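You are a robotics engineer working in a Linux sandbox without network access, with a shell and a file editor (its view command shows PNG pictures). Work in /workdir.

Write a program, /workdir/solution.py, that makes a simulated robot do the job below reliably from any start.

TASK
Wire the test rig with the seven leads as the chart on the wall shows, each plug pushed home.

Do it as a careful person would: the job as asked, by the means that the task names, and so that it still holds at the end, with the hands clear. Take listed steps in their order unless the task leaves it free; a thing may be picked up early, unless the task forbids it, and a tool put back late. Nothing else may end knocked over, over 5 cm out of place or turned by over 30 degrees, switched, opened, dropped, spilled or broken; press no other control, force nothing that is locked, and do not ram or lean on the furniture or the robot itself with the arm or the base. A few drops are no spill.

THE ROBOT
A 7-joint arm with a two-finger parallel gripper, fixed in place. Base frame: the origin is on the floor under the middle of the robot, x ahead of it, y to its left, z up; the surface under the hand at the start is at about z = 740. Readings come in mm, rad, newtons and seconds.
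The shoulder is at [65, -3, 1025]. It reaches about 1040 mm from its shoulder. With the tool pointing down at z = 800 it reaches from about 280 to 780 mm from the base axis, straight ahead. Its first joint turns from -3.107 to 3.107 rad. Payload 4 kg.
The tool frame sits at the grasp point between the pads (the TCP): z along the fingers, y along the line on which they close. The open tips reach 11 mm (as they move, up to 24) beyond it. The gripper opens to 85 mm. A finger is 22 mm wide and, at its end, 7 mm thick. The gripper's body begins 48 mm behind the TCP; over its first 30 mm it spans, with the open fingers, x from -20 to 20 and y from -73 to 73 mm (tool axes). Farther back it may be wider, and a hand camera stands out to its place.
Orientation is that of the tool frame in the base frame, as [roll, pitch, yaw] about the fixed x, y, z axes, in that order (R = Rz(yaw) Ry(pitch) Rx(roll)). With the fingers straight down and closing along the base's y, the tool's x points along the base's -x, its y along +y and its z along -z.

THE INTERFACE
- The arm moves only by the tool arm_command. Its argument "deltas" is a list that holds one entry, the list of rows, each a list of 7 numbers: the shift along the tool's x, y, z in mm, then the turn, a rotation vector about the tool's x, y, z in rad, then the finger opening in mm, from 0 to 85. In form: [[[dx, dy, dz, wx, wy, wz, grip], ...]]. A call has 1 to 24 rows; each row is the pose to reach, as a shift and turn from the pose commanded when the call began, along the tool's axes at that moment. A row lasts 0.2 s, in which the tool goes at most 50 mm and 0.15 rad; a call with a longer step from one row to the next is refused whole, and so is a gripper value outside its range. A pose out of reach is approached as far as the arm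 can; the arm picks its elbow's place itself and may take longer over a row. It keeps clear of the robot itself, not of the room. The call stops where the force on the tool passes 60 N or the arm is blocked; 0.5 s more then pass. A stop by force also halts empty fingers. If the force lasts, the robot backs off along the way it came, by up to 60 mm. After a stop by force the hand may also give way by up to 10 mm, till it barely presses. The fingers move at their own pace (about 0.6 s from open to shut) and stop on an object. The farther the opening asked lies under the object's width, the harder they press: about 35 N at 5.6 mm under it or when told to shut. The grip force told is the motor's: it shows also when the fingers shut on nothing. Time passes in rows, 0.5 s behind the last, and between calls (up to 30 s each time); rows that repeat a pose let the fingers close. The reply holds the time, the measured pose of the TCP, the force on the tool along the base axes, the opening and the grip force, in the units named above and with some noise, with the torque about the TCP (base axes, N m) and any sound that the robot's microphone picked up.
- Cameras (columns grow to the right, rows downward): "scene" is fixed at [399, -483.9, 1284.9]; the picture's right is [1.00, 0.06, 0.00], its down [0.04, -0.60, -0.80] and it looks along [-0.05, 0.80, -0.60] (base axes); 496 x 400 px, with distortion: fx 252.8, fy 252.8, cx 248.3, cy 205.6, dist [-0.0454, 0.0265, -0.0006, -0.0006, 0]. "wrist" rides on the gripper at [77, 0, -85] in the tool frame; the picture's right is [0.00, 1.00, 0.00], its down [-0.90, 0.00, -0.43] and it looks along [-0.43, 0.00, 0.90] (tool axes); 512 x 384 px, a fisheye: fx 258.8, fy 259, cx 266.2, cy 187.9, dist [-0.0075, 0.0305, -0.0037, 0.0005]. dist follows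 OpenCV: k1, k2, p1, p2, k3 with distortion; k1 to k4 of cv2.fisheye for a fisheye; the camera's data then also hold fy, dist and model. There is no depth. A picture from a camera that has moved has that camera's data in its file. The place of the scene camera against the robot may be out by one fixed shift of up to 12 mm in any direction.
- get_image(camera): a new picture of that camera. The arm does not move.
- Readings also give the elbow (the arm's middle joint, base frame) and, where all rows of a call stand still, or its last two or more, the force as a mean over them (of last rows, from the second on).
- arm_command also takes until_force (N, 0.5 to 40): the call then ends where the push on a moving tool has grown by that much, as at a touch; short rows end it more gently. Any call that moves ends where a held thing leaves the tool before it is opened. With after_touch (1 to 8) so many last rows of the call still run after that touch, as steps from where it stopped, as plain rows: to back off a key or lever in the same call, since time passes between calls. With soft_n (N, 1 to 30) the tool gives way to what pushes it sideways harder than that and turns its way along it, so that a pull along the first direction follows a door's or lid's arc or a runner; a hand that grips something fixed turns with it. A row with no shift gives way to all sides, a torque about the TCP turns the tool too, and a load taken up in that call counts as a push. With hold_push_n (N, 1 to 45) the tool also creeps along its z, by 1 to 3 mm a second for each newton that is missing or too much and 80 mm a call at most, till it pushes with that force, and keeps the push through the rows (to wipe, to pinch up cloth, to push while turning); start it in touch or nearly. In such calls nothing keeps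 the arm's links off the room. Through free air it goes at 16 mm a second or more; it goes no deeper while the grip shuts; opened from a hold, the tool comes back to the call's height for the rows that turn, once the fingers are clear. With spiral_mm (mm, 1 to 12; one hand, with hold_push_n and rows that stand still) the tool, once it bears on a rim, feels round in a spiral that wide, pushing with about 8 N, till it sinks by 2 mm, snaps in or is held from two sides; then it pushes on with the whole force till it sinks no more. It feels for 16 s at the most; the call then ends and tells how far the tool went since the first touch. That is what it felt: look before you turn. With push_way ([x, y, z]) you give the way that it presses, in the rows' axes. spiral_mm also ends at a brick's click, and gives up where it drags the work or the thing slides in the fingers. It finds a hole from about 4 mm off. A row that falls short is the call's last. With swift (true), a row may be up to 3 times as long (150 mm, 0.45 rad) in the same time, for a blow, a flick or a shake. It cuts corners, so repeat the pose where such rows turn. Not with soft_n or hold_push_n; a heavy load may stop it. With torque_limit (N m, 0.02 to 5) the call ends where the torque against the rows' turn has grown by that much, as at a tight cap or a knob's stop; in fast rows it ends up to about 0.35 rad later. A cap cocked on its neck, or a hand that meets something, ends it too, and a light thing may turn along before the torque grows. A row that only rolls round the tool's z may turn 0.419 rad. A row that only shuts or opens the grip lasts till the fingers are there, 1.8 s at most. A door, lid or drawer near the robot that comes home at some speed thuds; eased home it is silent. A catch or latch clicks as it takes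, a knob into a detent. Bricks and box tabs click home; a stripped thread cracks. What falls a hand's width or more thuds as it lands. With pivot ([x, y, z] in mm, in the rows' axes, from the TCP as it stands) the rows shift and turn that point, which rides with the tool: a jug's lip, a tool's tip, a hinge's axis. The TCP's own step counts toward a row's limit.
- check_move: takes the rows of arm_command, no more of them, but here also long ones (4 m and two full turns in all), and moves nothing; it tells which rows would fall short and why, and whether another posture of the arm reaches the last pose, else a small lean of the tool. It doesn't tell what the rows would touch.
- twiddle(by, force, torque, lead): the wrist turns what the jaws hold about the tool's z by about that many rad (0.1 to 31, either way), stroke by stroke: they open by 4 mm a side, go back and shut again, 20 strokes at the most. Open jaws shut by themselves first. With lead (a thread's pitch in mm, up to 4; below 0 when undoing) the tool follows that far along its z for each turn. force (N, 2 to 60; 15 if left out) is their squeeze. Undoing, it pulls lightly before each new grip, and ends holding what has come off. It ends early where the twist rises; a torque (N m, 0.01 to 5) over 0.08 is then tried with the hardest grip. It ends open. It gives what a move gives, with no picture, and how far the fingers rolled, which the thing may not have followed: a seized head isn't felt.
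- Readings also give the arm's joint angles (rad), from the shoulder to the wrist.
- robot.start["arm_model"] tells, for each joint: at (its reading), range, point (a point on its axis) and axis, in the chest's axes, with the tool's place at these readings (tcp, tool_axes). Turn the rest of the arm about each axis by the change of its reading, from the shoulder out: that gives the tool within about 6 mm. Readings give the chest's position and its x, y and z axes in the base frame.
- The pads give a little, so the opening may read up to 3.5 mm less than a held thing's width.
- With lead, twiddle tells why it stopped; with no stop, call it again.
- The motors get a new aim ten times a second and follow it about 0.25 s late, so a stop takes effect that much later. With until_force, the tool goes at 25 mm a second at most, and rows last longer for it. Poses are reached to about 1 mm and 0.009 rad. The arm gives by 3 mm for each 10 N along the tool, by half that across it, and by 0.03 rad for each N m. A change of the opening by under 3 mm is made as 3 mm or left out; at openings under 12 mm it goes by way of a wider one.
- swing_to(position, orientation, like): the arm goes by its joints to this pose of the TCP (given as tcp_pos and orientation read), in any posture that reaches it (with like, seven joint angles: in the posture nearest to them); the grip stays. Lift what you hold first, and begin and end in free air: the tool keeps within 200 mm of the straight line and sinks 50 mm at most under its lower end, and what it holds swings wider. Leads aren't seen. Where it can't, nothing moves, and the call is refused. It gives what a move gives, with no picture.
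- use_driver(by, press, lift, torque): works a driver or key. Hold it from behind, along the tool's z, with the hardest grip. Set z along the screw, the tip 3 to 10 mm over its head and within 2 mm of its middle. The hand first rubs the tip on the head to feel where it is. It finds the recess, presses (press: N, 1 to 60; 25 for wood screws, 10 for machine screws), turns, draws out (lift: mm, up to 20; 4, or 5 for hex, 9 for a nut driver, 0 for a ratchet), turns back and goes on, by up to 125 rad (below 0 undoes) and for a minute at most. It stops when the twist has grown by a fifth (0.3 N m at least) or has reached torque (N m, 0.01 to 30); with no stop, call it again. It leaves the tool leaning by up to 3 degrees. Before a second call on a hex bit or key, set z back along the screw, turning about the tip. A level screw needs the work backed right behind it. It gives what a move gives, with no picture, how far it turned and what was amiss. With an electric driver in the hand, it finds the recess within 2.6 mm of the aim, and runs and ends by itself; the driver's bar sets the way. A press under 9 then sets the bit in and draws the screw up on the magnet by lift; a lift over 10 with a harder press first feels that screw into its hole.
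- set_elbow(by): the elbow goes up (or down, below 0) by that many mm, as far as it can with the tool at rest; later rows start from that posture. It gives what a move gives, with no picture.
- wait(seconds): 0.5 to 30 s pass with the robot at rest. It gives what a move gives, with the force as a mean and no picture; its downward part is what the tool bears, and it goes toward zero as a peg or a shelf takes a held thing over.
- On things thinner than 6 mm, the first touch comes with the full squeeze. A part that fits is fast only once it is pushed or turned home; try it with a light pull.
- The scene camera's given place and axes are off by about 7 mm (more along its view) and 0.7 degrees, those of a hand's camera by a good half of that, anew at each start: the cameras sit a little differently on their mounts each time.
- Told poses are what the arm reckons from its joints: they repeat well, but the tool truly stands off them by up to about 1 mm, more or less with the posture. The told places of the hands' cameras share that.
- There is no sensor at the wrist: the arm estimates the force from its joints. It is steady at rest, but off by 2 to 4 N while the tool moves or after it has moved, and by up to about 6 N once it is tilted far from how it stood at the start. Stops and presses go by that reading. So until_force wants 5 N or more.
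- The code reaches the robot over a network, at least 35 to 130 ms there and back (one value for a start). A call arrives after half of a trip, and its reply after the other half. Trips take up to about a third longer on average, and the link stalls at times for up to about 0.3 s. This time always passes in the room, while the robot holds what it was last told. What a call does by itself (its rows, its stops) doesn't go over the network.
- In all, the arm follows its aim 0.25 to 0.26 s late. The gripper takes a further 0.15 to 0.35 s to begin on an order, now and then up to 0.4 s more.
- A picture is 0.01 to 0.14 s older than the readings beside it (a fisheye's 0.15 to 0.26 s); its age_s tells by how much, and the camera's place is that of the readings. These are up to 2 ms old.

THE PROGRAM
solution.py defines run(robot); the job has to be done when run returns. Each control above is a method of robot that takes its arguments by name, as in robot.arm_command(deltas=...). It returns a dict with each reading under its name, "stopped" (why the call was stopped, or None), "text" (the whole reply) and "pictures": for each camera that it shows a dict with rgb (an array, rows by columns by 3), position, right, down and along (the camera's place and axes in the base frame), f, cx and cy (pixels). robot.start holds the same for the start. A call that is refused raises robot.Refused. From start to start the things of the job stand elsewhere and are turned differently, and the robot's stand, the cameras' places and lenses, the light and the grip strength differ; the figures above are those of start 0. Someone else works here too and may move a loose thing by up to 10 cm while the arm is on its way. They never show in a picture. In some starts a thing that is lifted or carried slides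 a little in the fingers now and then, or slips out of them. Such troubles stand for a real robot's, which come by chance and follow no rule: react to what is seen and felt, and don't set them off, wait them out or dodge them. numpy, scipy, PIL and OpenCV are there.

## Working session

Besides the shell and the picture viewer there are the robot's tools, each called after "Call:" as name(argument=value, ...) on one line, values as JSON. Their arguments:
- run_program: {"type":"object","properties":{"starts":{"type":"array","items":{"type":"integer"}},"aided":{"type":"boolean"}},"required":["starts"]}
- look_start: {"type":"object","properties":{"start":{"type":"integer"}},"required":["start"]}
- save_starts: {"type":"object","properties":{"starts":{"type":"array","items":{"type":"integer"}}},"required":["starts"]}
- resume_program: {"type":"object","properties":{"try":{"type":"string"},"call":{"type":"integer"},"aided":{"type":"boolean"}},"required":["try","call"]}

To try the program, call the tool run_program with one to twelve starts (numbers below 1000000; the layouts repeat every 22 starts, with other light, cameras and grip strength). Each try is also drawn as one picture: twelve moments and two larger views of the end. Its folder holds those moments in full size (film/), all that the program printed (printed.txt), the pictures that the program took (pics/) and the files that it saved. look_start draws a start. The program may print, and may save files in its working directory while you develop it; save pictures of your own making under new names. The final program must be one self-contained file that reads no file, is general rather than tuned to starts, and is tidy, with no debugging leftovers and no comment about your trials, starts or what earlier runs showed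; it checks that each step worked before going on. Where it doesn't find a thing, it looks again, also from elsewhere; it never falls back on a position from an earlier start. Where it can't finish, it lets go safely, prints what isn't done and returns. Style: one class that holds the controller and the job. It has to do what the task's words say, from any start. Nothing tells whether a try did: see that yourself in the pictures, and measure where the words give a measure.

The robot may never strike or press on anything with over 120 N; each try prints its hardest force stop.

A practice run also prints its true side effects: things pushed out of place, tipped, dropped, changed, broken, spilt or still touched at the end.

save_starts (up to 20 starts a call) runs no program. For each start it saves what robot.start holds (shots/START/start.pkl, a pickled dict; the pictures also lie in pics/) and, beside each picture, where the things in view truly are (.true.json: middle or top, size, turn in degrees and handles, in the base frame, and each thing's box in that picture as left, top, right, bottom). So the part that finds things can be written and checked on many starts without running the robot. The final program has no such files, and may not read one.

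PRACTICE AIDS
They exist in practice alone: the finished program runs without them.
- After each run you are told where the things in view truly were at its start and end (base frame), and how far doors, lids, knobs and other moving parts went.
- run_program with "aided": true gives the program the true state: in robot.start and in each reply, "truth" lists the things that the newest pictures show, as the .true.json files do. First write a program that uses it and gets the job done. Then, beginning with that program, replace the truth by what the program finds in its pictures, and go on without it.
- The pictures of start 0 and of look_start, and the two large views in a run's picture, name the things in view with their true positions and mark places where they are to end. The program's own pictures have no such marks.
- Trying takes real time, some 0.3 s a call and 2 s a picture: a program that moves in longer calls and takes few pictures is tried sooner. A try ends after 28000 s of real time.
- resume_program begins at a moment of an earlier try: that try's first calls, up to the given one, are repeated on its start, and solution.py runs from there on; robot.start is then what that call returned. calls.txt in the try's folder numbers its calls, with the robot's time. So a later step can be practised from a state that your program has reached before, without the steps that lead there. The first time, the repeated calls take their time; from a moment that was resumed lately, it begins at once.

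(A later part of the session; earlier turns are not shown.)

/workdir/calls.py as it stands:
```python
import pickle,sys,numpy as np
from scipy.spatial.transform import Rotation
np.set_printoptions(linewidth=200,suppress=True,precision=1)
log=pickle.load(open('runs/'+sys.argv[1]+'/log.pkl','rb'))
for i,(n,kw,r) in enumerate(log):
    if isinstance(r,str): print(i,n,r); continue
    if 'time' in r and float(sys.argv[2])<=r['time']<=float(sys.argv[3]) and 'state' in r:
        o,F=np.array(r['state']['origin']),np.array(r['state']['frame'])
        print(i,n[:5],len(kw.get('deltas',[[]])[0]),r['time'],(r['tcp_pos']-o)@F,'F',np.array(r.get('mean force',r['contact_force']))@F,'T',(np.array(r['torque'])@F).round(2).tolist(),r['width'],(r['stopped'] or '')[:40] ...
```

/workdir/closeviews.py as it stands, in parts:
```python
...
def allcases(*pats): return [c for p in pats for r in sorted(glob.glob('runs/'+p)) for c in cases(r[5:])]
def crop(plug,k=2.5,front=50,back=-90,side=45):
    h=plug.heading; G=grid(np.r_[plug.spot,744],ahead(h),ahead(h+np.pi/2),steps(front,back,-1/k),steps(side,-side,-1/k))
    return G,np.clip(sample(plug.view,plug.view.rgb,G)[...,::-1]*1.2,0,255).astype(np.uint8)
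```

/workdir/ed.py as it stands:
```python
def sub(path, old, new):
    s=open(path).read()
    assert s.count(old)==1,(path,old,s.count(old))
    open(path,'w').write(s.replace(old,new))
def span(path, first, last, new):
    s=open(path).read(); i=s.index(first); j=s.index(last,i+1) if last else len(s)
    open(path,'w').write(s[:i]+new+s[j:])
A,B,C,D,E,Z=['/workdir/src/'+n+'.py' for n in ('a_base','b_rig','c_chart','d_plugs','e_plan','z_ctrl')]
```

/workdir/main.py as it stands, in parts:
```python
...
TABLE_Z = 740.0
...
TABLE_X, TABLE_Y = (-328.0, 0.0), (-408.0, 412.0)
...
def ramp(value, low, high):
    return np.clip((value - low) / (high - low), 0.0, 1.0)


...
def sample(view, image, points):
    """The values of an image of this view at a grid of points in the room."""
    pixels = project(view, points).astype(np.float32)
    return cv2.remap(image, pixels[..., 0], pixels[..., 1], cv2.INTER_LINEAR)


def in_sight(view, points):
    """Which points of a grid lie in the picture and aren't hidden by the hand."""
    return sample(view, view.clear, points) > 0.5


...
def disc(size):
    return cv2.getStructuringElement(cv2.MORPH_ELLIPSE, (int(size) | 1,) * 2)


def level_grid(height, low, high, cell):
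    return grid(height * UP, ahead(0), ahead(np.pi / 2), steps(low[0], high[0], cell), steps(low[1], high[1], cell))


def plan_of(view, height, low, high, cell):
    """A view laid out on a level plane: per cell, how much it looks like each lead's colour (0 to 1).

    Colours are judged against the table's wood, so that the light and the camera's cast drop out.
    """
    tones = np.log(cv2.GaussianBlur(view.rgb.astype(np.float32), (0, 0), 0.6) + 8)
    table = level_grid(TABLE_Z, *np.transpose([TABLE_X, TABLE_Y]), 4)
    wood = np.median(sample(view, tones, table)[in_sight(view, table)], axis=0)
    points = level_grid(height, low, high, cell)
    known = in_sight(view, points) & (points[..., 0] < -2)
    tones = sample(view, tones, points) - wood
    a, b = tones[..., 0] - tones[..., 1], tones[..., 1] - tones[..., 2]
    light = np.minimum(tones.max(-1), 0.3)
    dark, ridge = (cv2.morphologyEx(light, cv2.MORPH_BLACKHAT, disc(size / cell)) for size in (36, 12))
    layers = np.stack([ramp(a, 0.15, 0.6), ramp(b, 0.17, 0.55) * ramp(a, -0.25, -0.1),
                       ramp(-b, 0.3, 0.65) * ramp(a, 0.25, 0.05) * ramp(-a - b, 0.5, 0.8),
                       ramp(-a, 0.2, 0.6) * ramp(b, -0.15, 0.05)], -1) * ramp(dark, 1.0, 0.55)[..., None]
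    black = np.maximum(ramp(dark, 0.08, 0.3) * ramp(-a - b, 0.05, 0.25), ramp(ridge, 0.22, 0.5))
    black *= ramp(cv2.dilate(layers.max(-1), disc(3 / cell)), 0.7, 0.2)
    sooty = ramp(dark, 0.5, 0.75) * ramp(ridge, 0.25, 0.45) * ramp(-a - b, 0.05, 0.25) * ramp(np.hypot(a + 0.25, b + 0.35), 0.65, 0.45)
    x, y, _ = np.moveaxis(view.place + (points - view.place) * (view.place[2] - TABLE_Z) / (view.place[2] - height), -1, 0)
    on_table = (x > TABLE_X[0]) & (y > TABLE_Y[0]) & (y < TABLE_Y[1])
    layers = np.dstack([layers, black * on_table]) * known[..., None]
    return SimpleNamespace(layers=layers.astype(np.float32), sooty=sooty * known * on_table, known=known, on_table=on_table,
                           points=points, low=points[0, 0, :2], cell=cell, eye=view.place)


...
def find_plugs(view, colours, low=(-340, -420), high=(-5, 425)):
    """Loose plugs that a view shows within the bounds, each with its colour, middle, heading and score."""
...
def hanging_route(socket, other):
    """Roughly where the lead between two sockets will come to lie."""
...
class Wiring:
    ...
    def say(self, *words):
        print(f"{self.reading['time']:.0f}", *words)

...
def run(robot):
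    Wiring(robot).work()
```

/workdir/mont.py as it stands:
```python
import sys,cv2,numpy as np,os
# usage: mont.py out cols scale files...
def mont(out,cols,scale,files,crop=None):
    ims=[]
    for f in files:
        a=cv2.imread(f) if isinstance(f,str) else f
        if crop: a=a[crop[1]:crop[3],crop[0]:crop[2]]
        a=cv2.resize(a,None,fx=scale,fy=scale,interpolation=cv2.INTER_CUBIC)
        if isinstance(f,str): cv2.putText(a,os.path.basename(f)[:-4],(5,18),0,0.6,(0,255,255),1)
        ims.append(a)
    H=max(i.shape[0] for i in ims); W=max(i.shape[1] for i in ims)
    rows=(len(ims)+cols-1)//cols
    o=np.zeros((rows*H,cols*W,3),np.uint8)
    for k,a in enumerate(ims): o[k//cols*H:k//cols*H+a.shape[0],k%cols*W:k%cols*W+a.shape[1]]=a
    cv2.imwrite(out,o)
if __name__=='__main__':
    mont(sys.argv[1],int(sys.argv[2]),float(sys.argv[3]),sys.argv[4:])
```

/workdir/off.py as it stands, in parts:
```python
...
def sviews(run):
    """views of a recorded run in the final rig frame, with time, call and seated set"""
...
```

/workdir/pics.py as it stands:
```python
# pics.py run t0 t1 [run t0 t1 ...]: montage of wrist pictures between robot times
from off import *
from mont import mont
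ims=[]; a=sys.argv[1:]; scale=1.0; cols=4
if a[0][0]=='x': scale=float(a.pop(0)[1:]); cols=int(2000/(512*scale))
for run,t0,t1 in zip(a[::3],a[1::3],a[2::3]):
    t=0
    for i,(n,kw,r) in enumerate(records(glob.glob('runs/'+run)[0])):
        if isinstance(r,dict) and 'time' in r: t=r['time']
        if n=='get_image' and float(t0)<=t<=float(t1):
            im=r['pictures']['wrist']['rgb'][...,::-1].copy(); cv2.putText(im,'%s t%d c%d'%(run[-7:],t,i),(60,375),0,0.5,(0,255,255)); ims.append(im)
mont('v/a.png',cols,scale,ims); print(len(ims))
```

View /workdir/v/a.png

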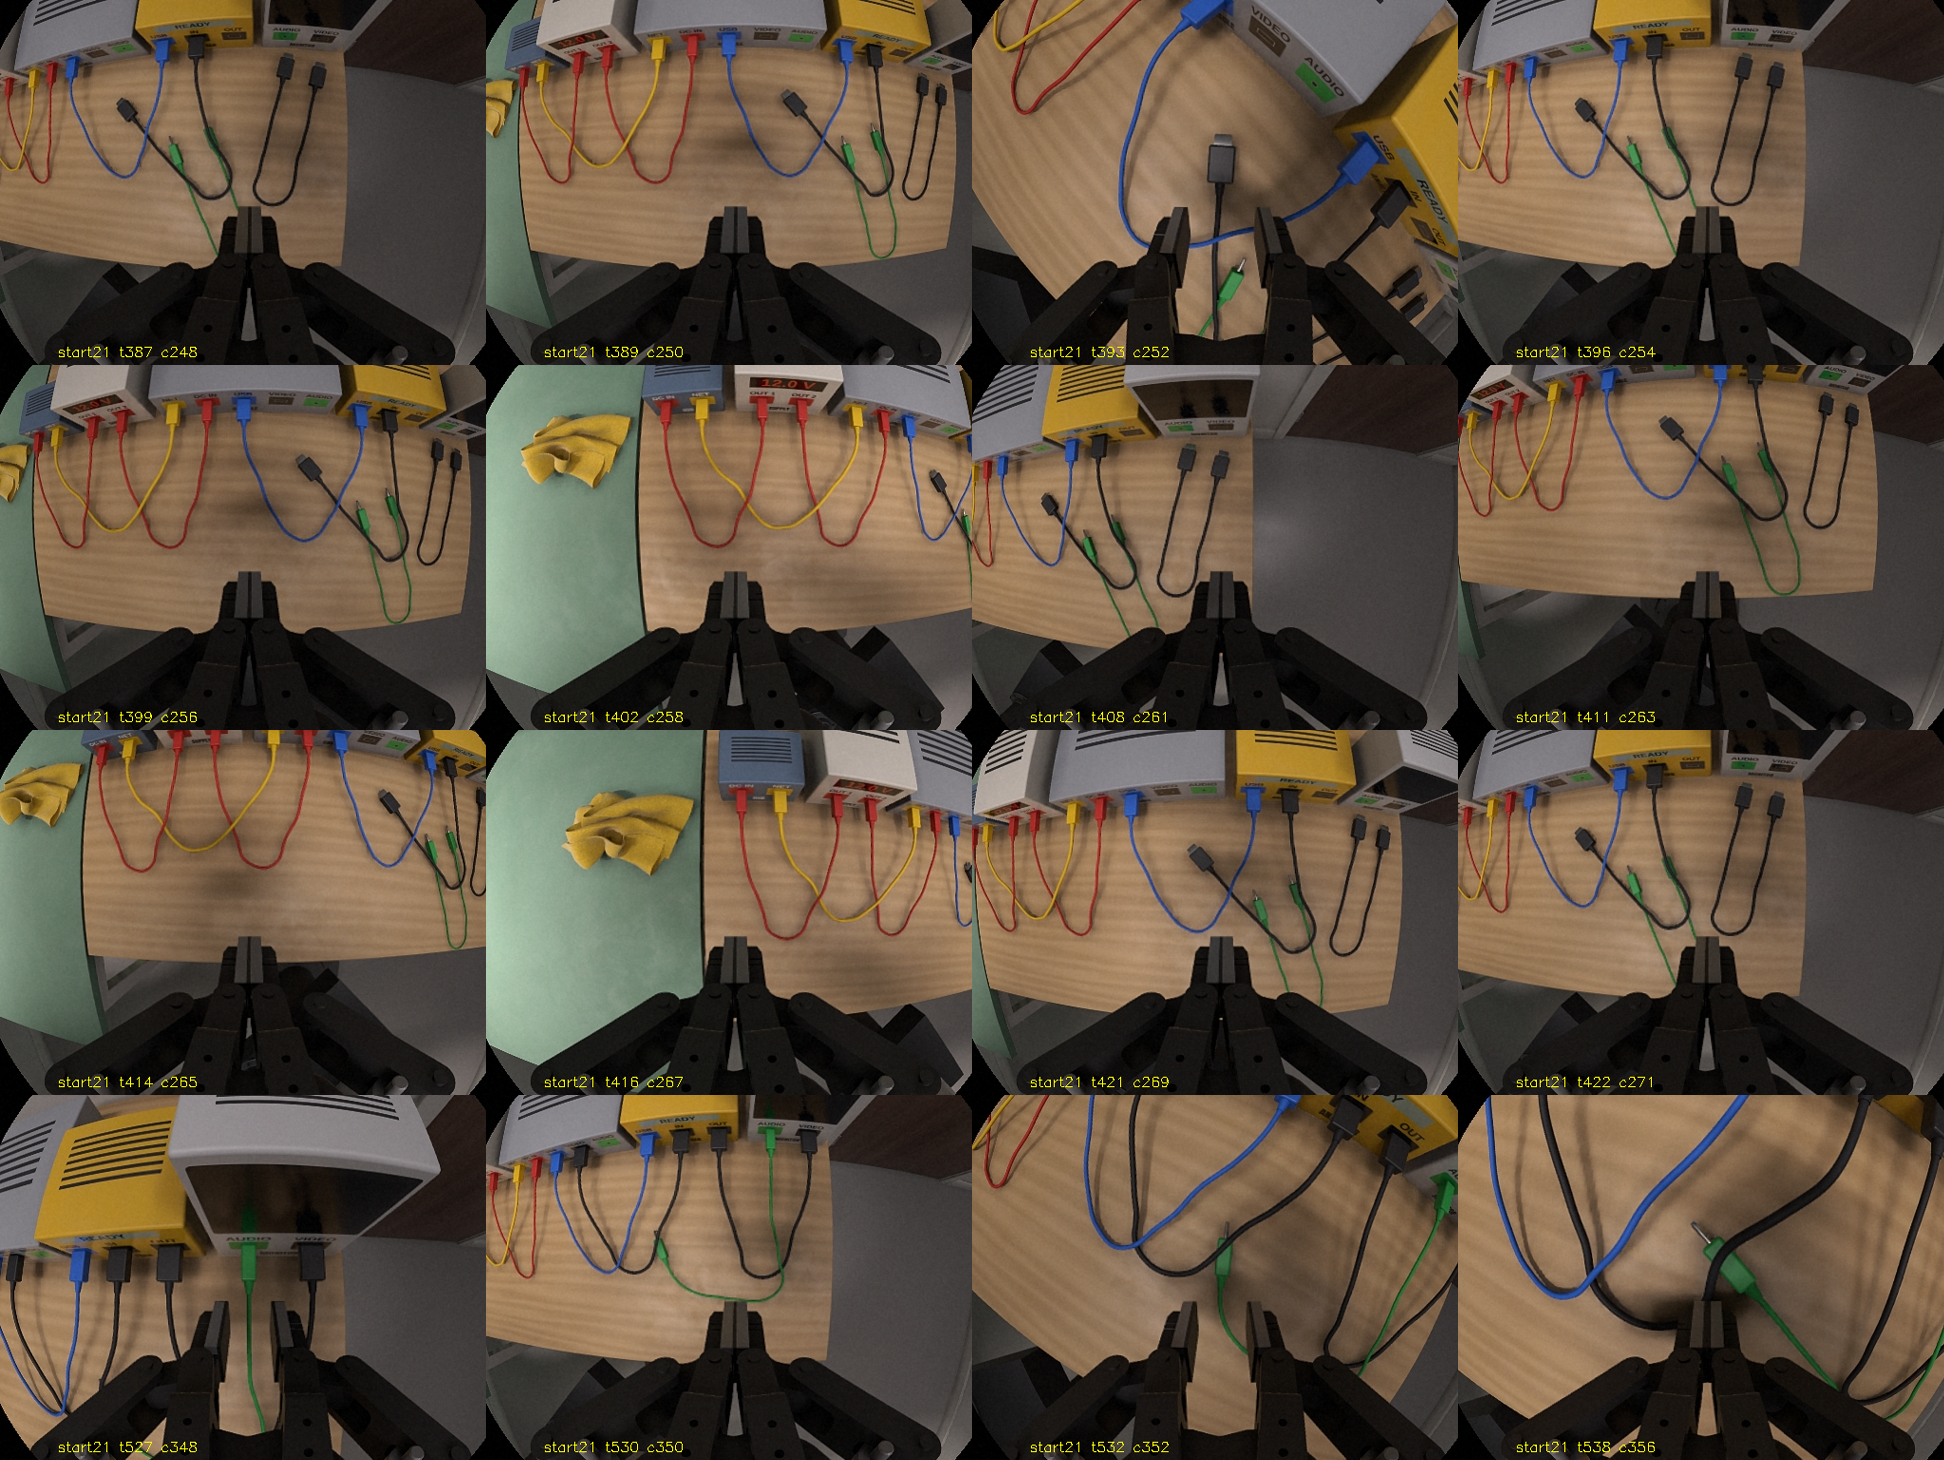

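```bash
cd /workdir; cat closeviews.py; cat > t36.py <<'EOF'
from off import *
from mont import mont
vs=sviews('runs/016_start21'); v=[v for v in vs if v.call==252][0]
spot=np.array([-88.,-82])
plan=plan_of(v,TABLE_Z+8,spot-70,spot+70,1.5)
print([(p.spot,p.heading,p.score) for p in find_plugs(v,['black'],spot-25,spot+25)])
rgb=sample(v,v.rgb,plan.points)
tones=np.log(cv2.GaussianBlur(v.rgb.astype(np.float32),(0,0),0.6)+8)
table=level_grid(TABLE_Z,*np.transpose([TABLE_X,TABLE_Y]),4); wood=np.median(sample(v,tones,table)[in_sight(v,table)],axis=0)
T=sample(v,tones,plan.points)-wood; print(np.exp(wood)-8,T[47,47],T[44:51,47].round(2))
ims=[rgb[...,::-1],(np.dstack([plan.layers[...,4]]*3)*255).astype(np.uint8),(np.dstack([plan.layers[...,2]]*3)*255).astype(np.uint8),(np.dstack([plan.sooty]*3)*255).astype(np.uint8)]
mont('v/a.png',4,3,[np.ascontiguousarray(i[::-1,::-1]) for i in ims])
EOF
python3 t36.py
```

```text
# caches the close views of logged runs with the plug that was found
from off import *
import re,os
def cases(run):
    f='runs/%s/close.pkl'%run
    if os.path.exists(f): return pickle.load(open(f,'rb'))
    V=sviews('runs/'+run); out=[]
    for l in open((glob.glob('runs/'+run+'/say.txt')+['runs/'+run+'/printed.txt'])[0]):
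        if '== socket' in l: col=l.split()[4]; sock=int(l.split()[3])
        m=re.match(r'(\d+) plug \[\s*(\S+)\s+(\S+)\s*\] (\S+) (.*)',l)
        if not m or int(m[1])>900: continue
        v=min([v for v in V if v.t<int(m[1])+0.6],key=lambda v:abs(v.t-float(m[1])))
        out.append(SimpleNamespace(colour=col,spot=np.array([float(m[2]),float(m[3])]),heading=rad(float(m[4])),view=v,score=1,socket=sock,run=run,t=int(m[1]),old=eval(m[5])))
    pickle.dump(out,open(f,'wb')); return out
def allcases(*pats): return [c for p in pats for r in sorted(glob.glob('runs/'+p)) for c in cases(r[5:])]
def crop(plug,k=2.5,front=50,back=-90,side=45):
    h=plug.heading; G=grid(np.r_[plug.spot,744],ahead(h),ahead(h+np.pi/2),steps(front,back,-1/k),steps(side,-side,-1/k))
    return G,np.clip(sample(plug.view,plug.view.rgb,G)[...,::-1]*1.2,0,255).astype(np.uint8)
[]
[142.30968 112.30906  81.48679] [-0.6252551  -0.4598117  -0.13212013] [[-0.63 -0.46 -0.14]
 [-0.64 -0.47 -0.15]
 [-0.67 -0.5  -0.17]
 [-0.63 -0.46 -0.13]
 [-0.64 -0.47 -0.15]
 [-0.64 -0.47 -0.14]
 [-0.67 -0.49 -0.17]]
```

View /workdir/v/a.png

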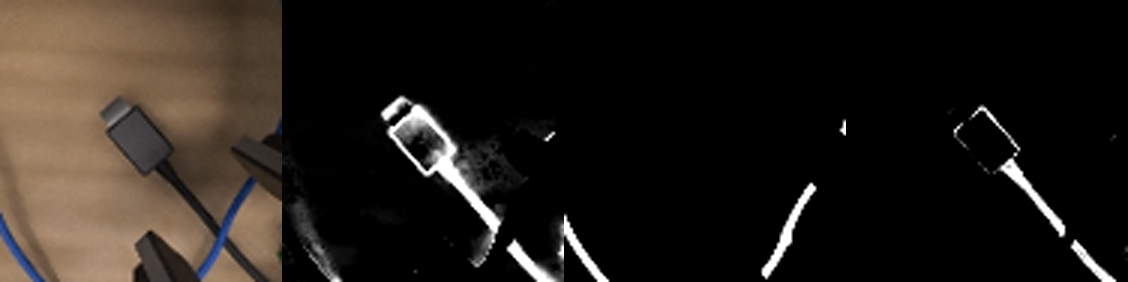

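```bash
cd /workdir; cat t23.py; cat t30.py
```

```text
# detection statistics against the logged truth
from off import *
import os
from multiprocessing import Pool
np.set_printoptions(linewidth=200,suppress=True,precision=2)
def load(run):
    f='runs/%s/sv.pkl'%run
    log=pickle.load(open('runs/%s/log.pkl'%run,'rb')); V=sviews('runs/'+run); st=[r['state'] for n,kw,r in log if isinstance(r,dict) and 'state' in r][-1]
    o,F=np.array(st['origin']),np.array(st['frame']); h=np.arctan2(F[1,0],F[0,0]); out=[]; last=None
    for v in V[15:]:
        v.truth=[SimpleNamespace(colour=x['name'].split()[0],p=(x['centre']-o)@F,heading=wrap(rad(x['yaw']+90)-h),tilt=x['tilt']) for x in log[v.call][2]['truth'] if 'plug' in x['name']]
        v.run=run
        if v.t<1400: out.append(v)
    return out
def close(v):
    out=[]
    for x in v.truth:
        if x.p[2]<752 and np.linalg.norm((v.tcp+v.tool[:,2]*100-x.p))<16:
            near=sorted(find_plugs(v,[x.colour],x.p[:2]-25,x.p[:2]+25),key=lambda p:np.linalg.norm(p.spot-x.p[:2]))
            if not near: out.append((v.run,v.t,x.colour,0,np.array([99,99,99.]),0,x.tilt)); continue
            p=refine(near[0]); out.append((v.run,v.t,x.colour,round(np.degrees(np.arccos(-v.tool[2,2]))),np.r_[(p.spot-x.p[:2])@turned(x.heading)[:2,:2],np.degrees(wrap(p.heading-x.heading))],p.score,x.tilt))
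    return out
def high(v):
    found=find_plugs(v,COLOURS); out=[]
    T=[x for x in v.truth if x.p[2]<760]
    for x in T:
        if abs(x.p[1]-v.place[1])<150:
            m=[p for p in found if p.colour==x.colour and np.linalg.norm(p.spot-x.p[:2])<8 and abs(wrap(p.heading-x.heading))<0.4]
            out.append(('true',v.run,v.t,x.colour,x.p[:2].round(),m[0].score if m else 0))
    for p in found:
        if p.colour!='green' and not (p.colour=='black' and p.spot[1]<-190) and not any(p.colour==x.colour and np.linalg.norm(p.spot-x.p[:2])<12 and abs(wrap(p.heading-x.heading))<0.5 for x in T):
            out.append(('false',v.run,v.t,p.colour,p.spot.round(),p.score))
    return out
if __name__=='__main__':
    V=[v for run in sys.argv[2:] for v in load(run)]
    with Pool(2) as pool:
        if 'c' in sys.argv[1]:
            R=sum(pool.map(close,[v for v in V if v.place[2]<1000 and v.opening>20]),[])
            for tilt in (15,35):
                e=np.array([r[4] for r in R if abs(r[3]-tilt)<8 and abs(r[4][0])<20]); print(tilt,len(e),'median',np.median(e,0),'sd',e.std(0))
            for r in R:
                if (abs(r[4])>[2,1.8,5]).any(): print(*r)
        if 'h' in sys.argv[1]:
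            H=[v for v in V if v.place[2]>1060]; H=[v for i,v in enumerate(H) if i%2==0 and (v.t<700 or i%6==0)]
            R=sum(pool.map(high,H),[]); t=np.array([r[5] for r in R if r[0]=='true']); f=np.array([r[5] for r in R if r[0]=='false'])
            print(len(H),'views; true',np.histogram(t,[0,.6,.8,.9,1,1.1,1.2,2])[0],'false',np.histogram(f,[0,.6,.8,.9,1,1.1,1.2,2])[0])
            for r in [r for r in R if r[0]=='true' and r[5]<0.9][:12]+sorted([r for r in R if r[0]=='false'],key=lambda r:-r[5])[:10]: print(r[0],r[1][4:],*r[2:5],round(r[5],2))
from closeviews import *
from mont import mont
C=[c for c in allcases('014*','016*') if c.colour!='black']; R=[]
for c in C:
    plan=plan_of(c.view,744,c.spot-110,c.spot+110,1.5); blk=plan.sooty
    G,im=crop(c); b=lookup(plan,blk,G[...,:2]); w=PLUGS[c.colour][0]
    a=covered(plan,blk,where(c),(-40,15),(-w/2-4,w/2+4)); R.append((a,c,im,b))
R.sort(key=lambda r:-r[0]); print(len(R),[round(r[0]) for r in R])
ims=[]
for a,c,im,b in R[:4]+R[8:20]:
    cv2.putText(im,'%s t%d %d'%(c.run[9:],c.t,a),(3,15),0,0.5,(0,255,255)); ims+=[im,cv2.cvtColor((b*255).astype(np.uint8),cv2.COLOR_GRAY2BGR)]
mont('v/a.png',8,1,ims)
```

```bash
cd /workdir; RUNS=$(cd runs; ls -d 014* 016*); time python3 t23.py ch $RUNS > v/before.txt; python3 - <<'EOF'
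from ed import *
sub(D,'''    dark, ridge = (cv2.morphologyEx(light, cv2.MORPH_BLACKHAT, disc(size / cell)) for size in (36, 12))
''','''    dark, ridge, dull = (cv2.morphologyEx(image, cv2.MORPH_BLACKHAT, disc(size / cell))
                         for image, size in ((light, 36), (light, 12), (np.minimum(tones[..., 0], 0.3), 36)))
''')
sub(D,'''    black = np.maximum(ramp(dark, 0.08, 0.3) * ramp(-a - b, 0.05, 0.25), ramp(ridge, 0.22, 0.5))
''','''    matt, glossy = ramp(dark, 0.08, 0.3) * ramp(-a - b, 0.05, 0.25), ramp(dull, 0.1, 0.3) * ramp(-a - b, 0.25, 0.4)
    black = np.max([matt, glossy, ramp(ridge, 0.22, 0.5)], axis=0)
''')
EOF
python3 build.py; python3 t23.py ch $RUNS > v/after.txt; cat v/before.txt; echo; cat v/after.txt
```

```text
15 176 median [0.04 0.21 0.02] sd [1.17 0.67 0.88]
35 4 median [-2.88  0.66 -0.45] sd [1.53 0.39 0.85]
014_start10 267.6 yellow 15 [-2.11  0.19  0.06] 1.5 90
014_start10 440.0 green 15 [-2.52  0.61  0.06] 1.5 90
014_start10 471.4 green 35 [-3.26 -0.06 -0.94] 1.4976369162020169 90
014_start13 363.9 yellow 15 [-2.04  0.72  0.04] 1.5 90
014_start13 394.2 yellow 15 [-2.75  0.31  0.04] 1.2822185866489362 90
014_start13 472.4 yellow 35 [-3.13  0.6   0.04] 1.3893712270890906 90
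014_start3 196.8 yellow 15 [-2.42  1.24  1.  ] 1.5 90
014_start3 225.3 yellow 15 [-2.48  1.12  1.  ] 1.4999648798082341 90
014_start5 61.9 yellow 15 [-2.9 -0.1 -0.9] 1.5 90
014_start5 89.0 yellow 15 [-2.18  0.28  0.1 ] 1.497963025194972 90
014_start5 387.8 green 35 [-2.63  0.72  1.1 ] 1.4955623596056085 90
016_start18 341.6 yellow 20 [-2.28  0.34  0.02] 1.5 90
016_start18 511.3 green 20 [-2.18 -0.81  0.02] 1.4961460846903876 90
016_start18 542.1 green 20 [-2.4  -0.28  0.02] 1.497351003617067 90
016_start19 469.5 yellow 20 [-2.82 -0.39 -0.06] 1.5 90
016_start21 393.4 black 0 [99. 99. 99.] 0 90
016_start23 250.2 red 20 [-3.22  0.52 -0.98] 1.4398251876801131 90
016_start23 433.8 black 20 [ 2.81 -0.75  1.02] 1.2572012549455125 90
016_start23 491.4 black 20 [ 2.27  0.16 -0.98] 1.1936521400631117 90
016_start24 266.8 yellow 20 [-2.2  -0.37 -0.05] 1.472371105138547 90
016_start26 167.3 yellow 20 [-3.38  1.17 -0.98] 1.5 90
016_start26 250.2 yellow 20 [-3.11  0.99  0.02] 1.5 90
016_start26 446.1 black 20 [ 1.03  2.1  -0.98] 0.8574131271498417 90
016_start26 625.8 blue 20 [-2.52  0.73 -0.98] 1.4998985130979385 90
016_start26 697.1 blue 20 [-2.28  1.02  0.02] 1.3461342385145698 90
016_start26 728.7 blue 20 [-2.09  0.7  -0.98] 1.4999755268436514 90
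255 views; true [  0   1   1   1   3   3 476] false [  0 198  33  23  21   6   3]
true start13 269.1 red [-204.  171.] 0.84
true start24 131.2 yellow [-179.  182.] 0.79
false start14 716.4 black [-122. -188.] 1.48
false start18 330.5 yellow [-120.  234.] 1.23
false start18 166.9 yellow [-120.  236.] 1.22
false start9 209.8 yellow [-193.  276.] 1.16
false start18 71.8 yellow [-121.  234.] 1.16
false start9 111.1 yellow [-192.  276.] 1.15
false start14 145.9 yellow [-66. 174.] 1.13
false start18 330.5 yellow [-107.  199.] 1.13
false start9 144.0 yellow [-190.  277.] 1.13
false start6 135.6 yellow [-121.  253.] 1.1

15 177 median [0.11 0.22 0.02] sd [1.15 0.67 0.84]
35 4 median [-2.88  0.66 -0.45] sd [1.53 0.39 0.85]
014_start10 267.6 yellow 15 [-2.11  0.19  0.06] 1.5 90
014_start10 440.0 green 15 [-2.52  0.61  0.06] 1.5 90
014_start10 471.4 green 35 [-3.26 -0.06 -0.94] 1.4976369162020169 90
014_start13 363.9 yellow 15 [-2.04  0.72  0.04] 1.5 90
014_start13 394.2 yellow 15 [-2.75  0.31  0.04] 1.2822185866489362 90
014_start13 472.4 yellow 35 [-3.13  0.6   0.04] 1.3893712270890906 90
014_start3 196.8 yellow 15 [-2.42  1.24  1.  ] 1.5 90
014_start3 225.3 yellow 15 [-2.48  1.12  1.  ] 1.4999648798082341 90
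014_start5 61.9 yellow 15 [-2.9 -0.1 -0.9] 1.5 90
014_start5 89.0 yellow 15 [-2.18  0.28  0.1 ] 1.497963025194972 90
014_start5 387.8 green 35 [-2.63  0.72  1.1 ] 1.4955623596056085 90
016_start18 341.6 yellow 20 [-2.28  0.34  0.02] 1.5 90
016_start18 511.3 green 20 [-2.18 -0.81  0.02] 1.4961460846903876 90
016_start18 542.1 green 20 [-2.4  -0.28  0.02] 1.497351003617067 90
016_start19 469.5 yellow 20 [-2.82 -0.39 -0.06] 1.5 90
016_start23 250.2 red 20 [-3.22  0.52 -0.98] 1.4398251876801131 90
016_start23 491.4 black 20 [ 2.29  0.45 -1.98] 1.4949049529878995 90
016_start24 266.8 yellow 20 [-2.2  -0.37 -0.05] 1.472371105138547 90
016_start26 167.3 yellow 20 [-3.38  1.17 -0.98] 1.5 90
016_start26 250.2 yellow 20 [-3.11  0.99  0.02] 1.5 90
016_start26 446.1 black 20 [0.97 2.02 0.02] 1.4996564196626423 90
016_start26 625.8 blue 20 [-2.52  0.73 -0.98] 1.4998985130979385 90
016_start26 697.1 blue 20 [-2.28  1.02  0.02] 1.3461342385145698 90
016_start26 728.7 blue 20 [-2.09  0.7  -0.98] 1.4999755268436514 90
255 views; true [  0   1   1   1   3   3 476] false [  0 233  50  24  23   7   3]
true start13 269.1 red [-204.  171.] 0.84
true start24 131.2 yellow [-179.  182.] 0.79
false start14 716.4 black [-122. -190.] 1.47
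false start18 330.5 yellow [-120.  234.] 1.23
false start18 166.9 yellow [-120.  236.] 1.22
false start9 209.8 yellow [-193.  276.] 1.16
false start18 71.8 yellow [-121.  234.] 1.16
false start9 111.1 yellow [-192.  276.] 1.15
false start14 145.9 yellow [-66. 174.] 1.13
false start18 330.5 yellow [-107.  199.] 1.13
false start9 144.0 yellow [-190.  277.] 1.13
false start15 86.2 black [-177.  -84.] 1.13
real	1m10.489s
user	1m53.794s
sys	0m6.990s
```

```bash
cd /workdir; python3 pics.py x1.3 016_start26 476 503 016_start14 449 470 016_start14 540 556; python3 calls.py 016_start26 486 506
```

```text
7
290 arm_c 4 486.5 [ -97.7 -184.3  827.3] F [ 2.8  1.6 -5.2] T [-0.53, -0.03, -0.4] 12.0  
291 arm_c 6 488.3 [-75.2 -88.5 823.2] F [ 0.9 -1.4 -1.5] T [-0.3, -0.24, -0.23] 12.0  
293 arm_c 5 490.0 [-56.  -87.3 803.5] F [-0.3  2.3  0.9] T [-0.72, -0.39, -0.11] 12.0  
294 arm_c 7 492.0 [-42.3 -87.7 803. ] F [-5.4  2.3  2. ] T [-0.65, 0.04, -0.11] 12.0  
295 arm_c 3 493.2 [-41.  -87.7 802.6] F [-8.8  1.8  1. ] T [-0.48, 0.26, -0.09] 12.0  
296 arm_c 3 494.5 [-37.6 -87.9 802.5] F [-8.9  2.3 -0.6] T [-0.41, 0.34, -0.11] 12.0  
297 arm_c 3 495.7 [-37.  -87.6 802.5] F [-14.4   2.1   2.2] T [-0.31, 0.3, -0.03] 12.0  
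298 arm_c 2 496.7 [-36.9 -87.6 802.6] F [1.  2.2 0. ] T [-0.48, -0.05, -0.05] 12.0  
299 arm_c 4 498.7 [-37.  -87.6 802.7] F [1.2 2.4 0.1] T [-0.49, -0.07, -0.06] 21.6  
300 arm_c 3 499.9 [-80.4 -88.1 864. ] F [ 1.7  2.2 -2.6] T [-0.42, -0.39, -0.17] 22.1  
302 arm_c 8 502.3 [-128.9 -162.8  906.7] F [-0.1  0.8  0.6] T [-0.73, -0.25, -0.08] 21.6 stopped in row 4: the force on the tool  
303 arm_c 4 504.1 [-129.2 -160.7  906.2] F [ 1.1  0.6 -1.1] T [-0.59, -0.27, 0.01] 31.6  
304 arm_c 3 505.3 [-164.2 -161.3  971.6] F [ 0.4  0.7 -0.7] T [-0.34, -0.08, -0.17] 31.9  
395 swing_to it found no way there; nothing moved
410 swing_to it found no way there; nothing moved
```

View /workdir/v/a.png

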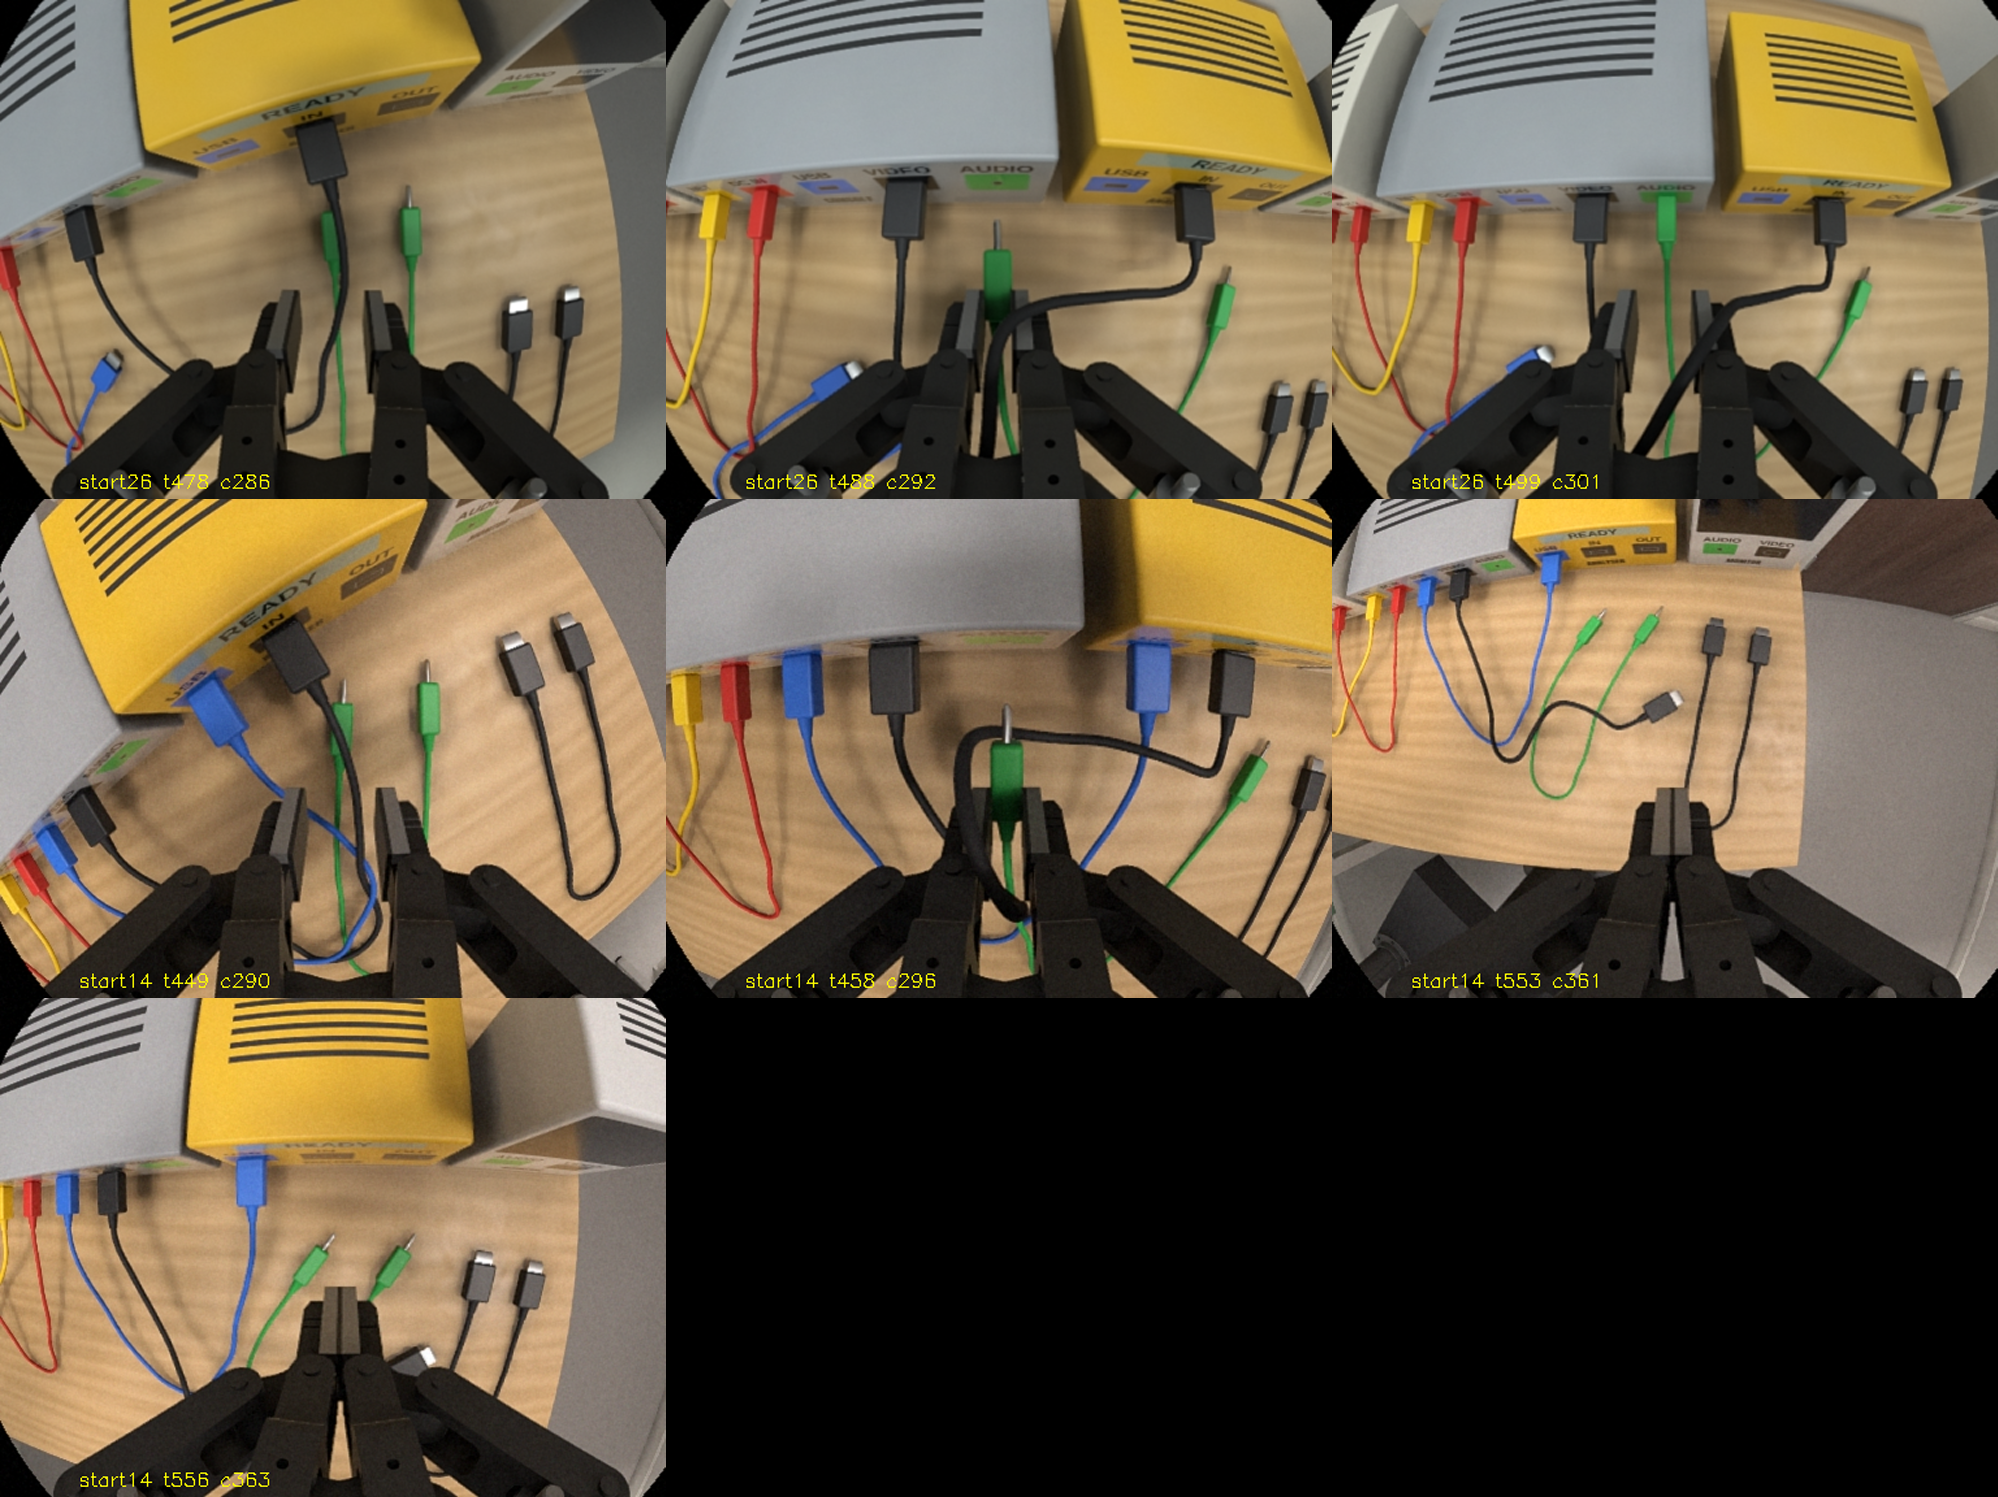

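```bash
cd /workdir; cat > t37.py <<'EOF'
from closeviews import *
from mont import mont
links=[(0,2),(1,4),(3,5),(6,9),(7,10),(8,12),(11,13)]
C=allcases(*sys.argv[1:]); ims=[]
for c in C:
    seated=set(c.view.seated); partner=[sum(l)-c.socket for l in links if c.socket in l][0]
    routes=[hanging_route(*l) for l in links if set(l)<=seated]
    first=[l for l in open('runs/%s/say.txt'%c.run if os.path.exists('runs/%s/say.txt'%c.run) else 'runs/%s/printed.txt'%c.run) if ' survey' in l][0]
    init=np.array([[float(a),float(b)] for col,a,b in re.findall(r'(\w\w\w)\((-?\d+),(-?\d+),',first) if col==c.colour[:3]])
    moved=np.linalg.norm(init-c.spot,axis=1).min()
    d=min([np.linalg.norm(r-c.spot,axis=1).min() for r in routes],default=999)
    b=c.old[4] if c.old and len(c.old)==6 else (c.old[3] if c.old else 9)
    if b>0.5 or d<28:
        s='%s t%d S%d %s %s mv%d d%d b%.1f'%(c.run[9:],c.t,c.socket,c.colour[:3],'2nd' if partner in seated else '1st',moved,d,b)
        G,im=crop(c,k=2,front=60,back=-80,side=60); cv2.putText(im,s,(1,12),0,0.36,(0,255,255)); cv2.putText(im,'(%d,%d,%d)'%(*c.spot,np.degrees(c.heading)),(1,26),0,0.4,(0,255,255)); ims.append(im)
print(len(C),len(ims)); mont('v/a.png',8,1,ims)
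EOF
python3 t37.py '014*' '016*'
```

```text
228 59
```

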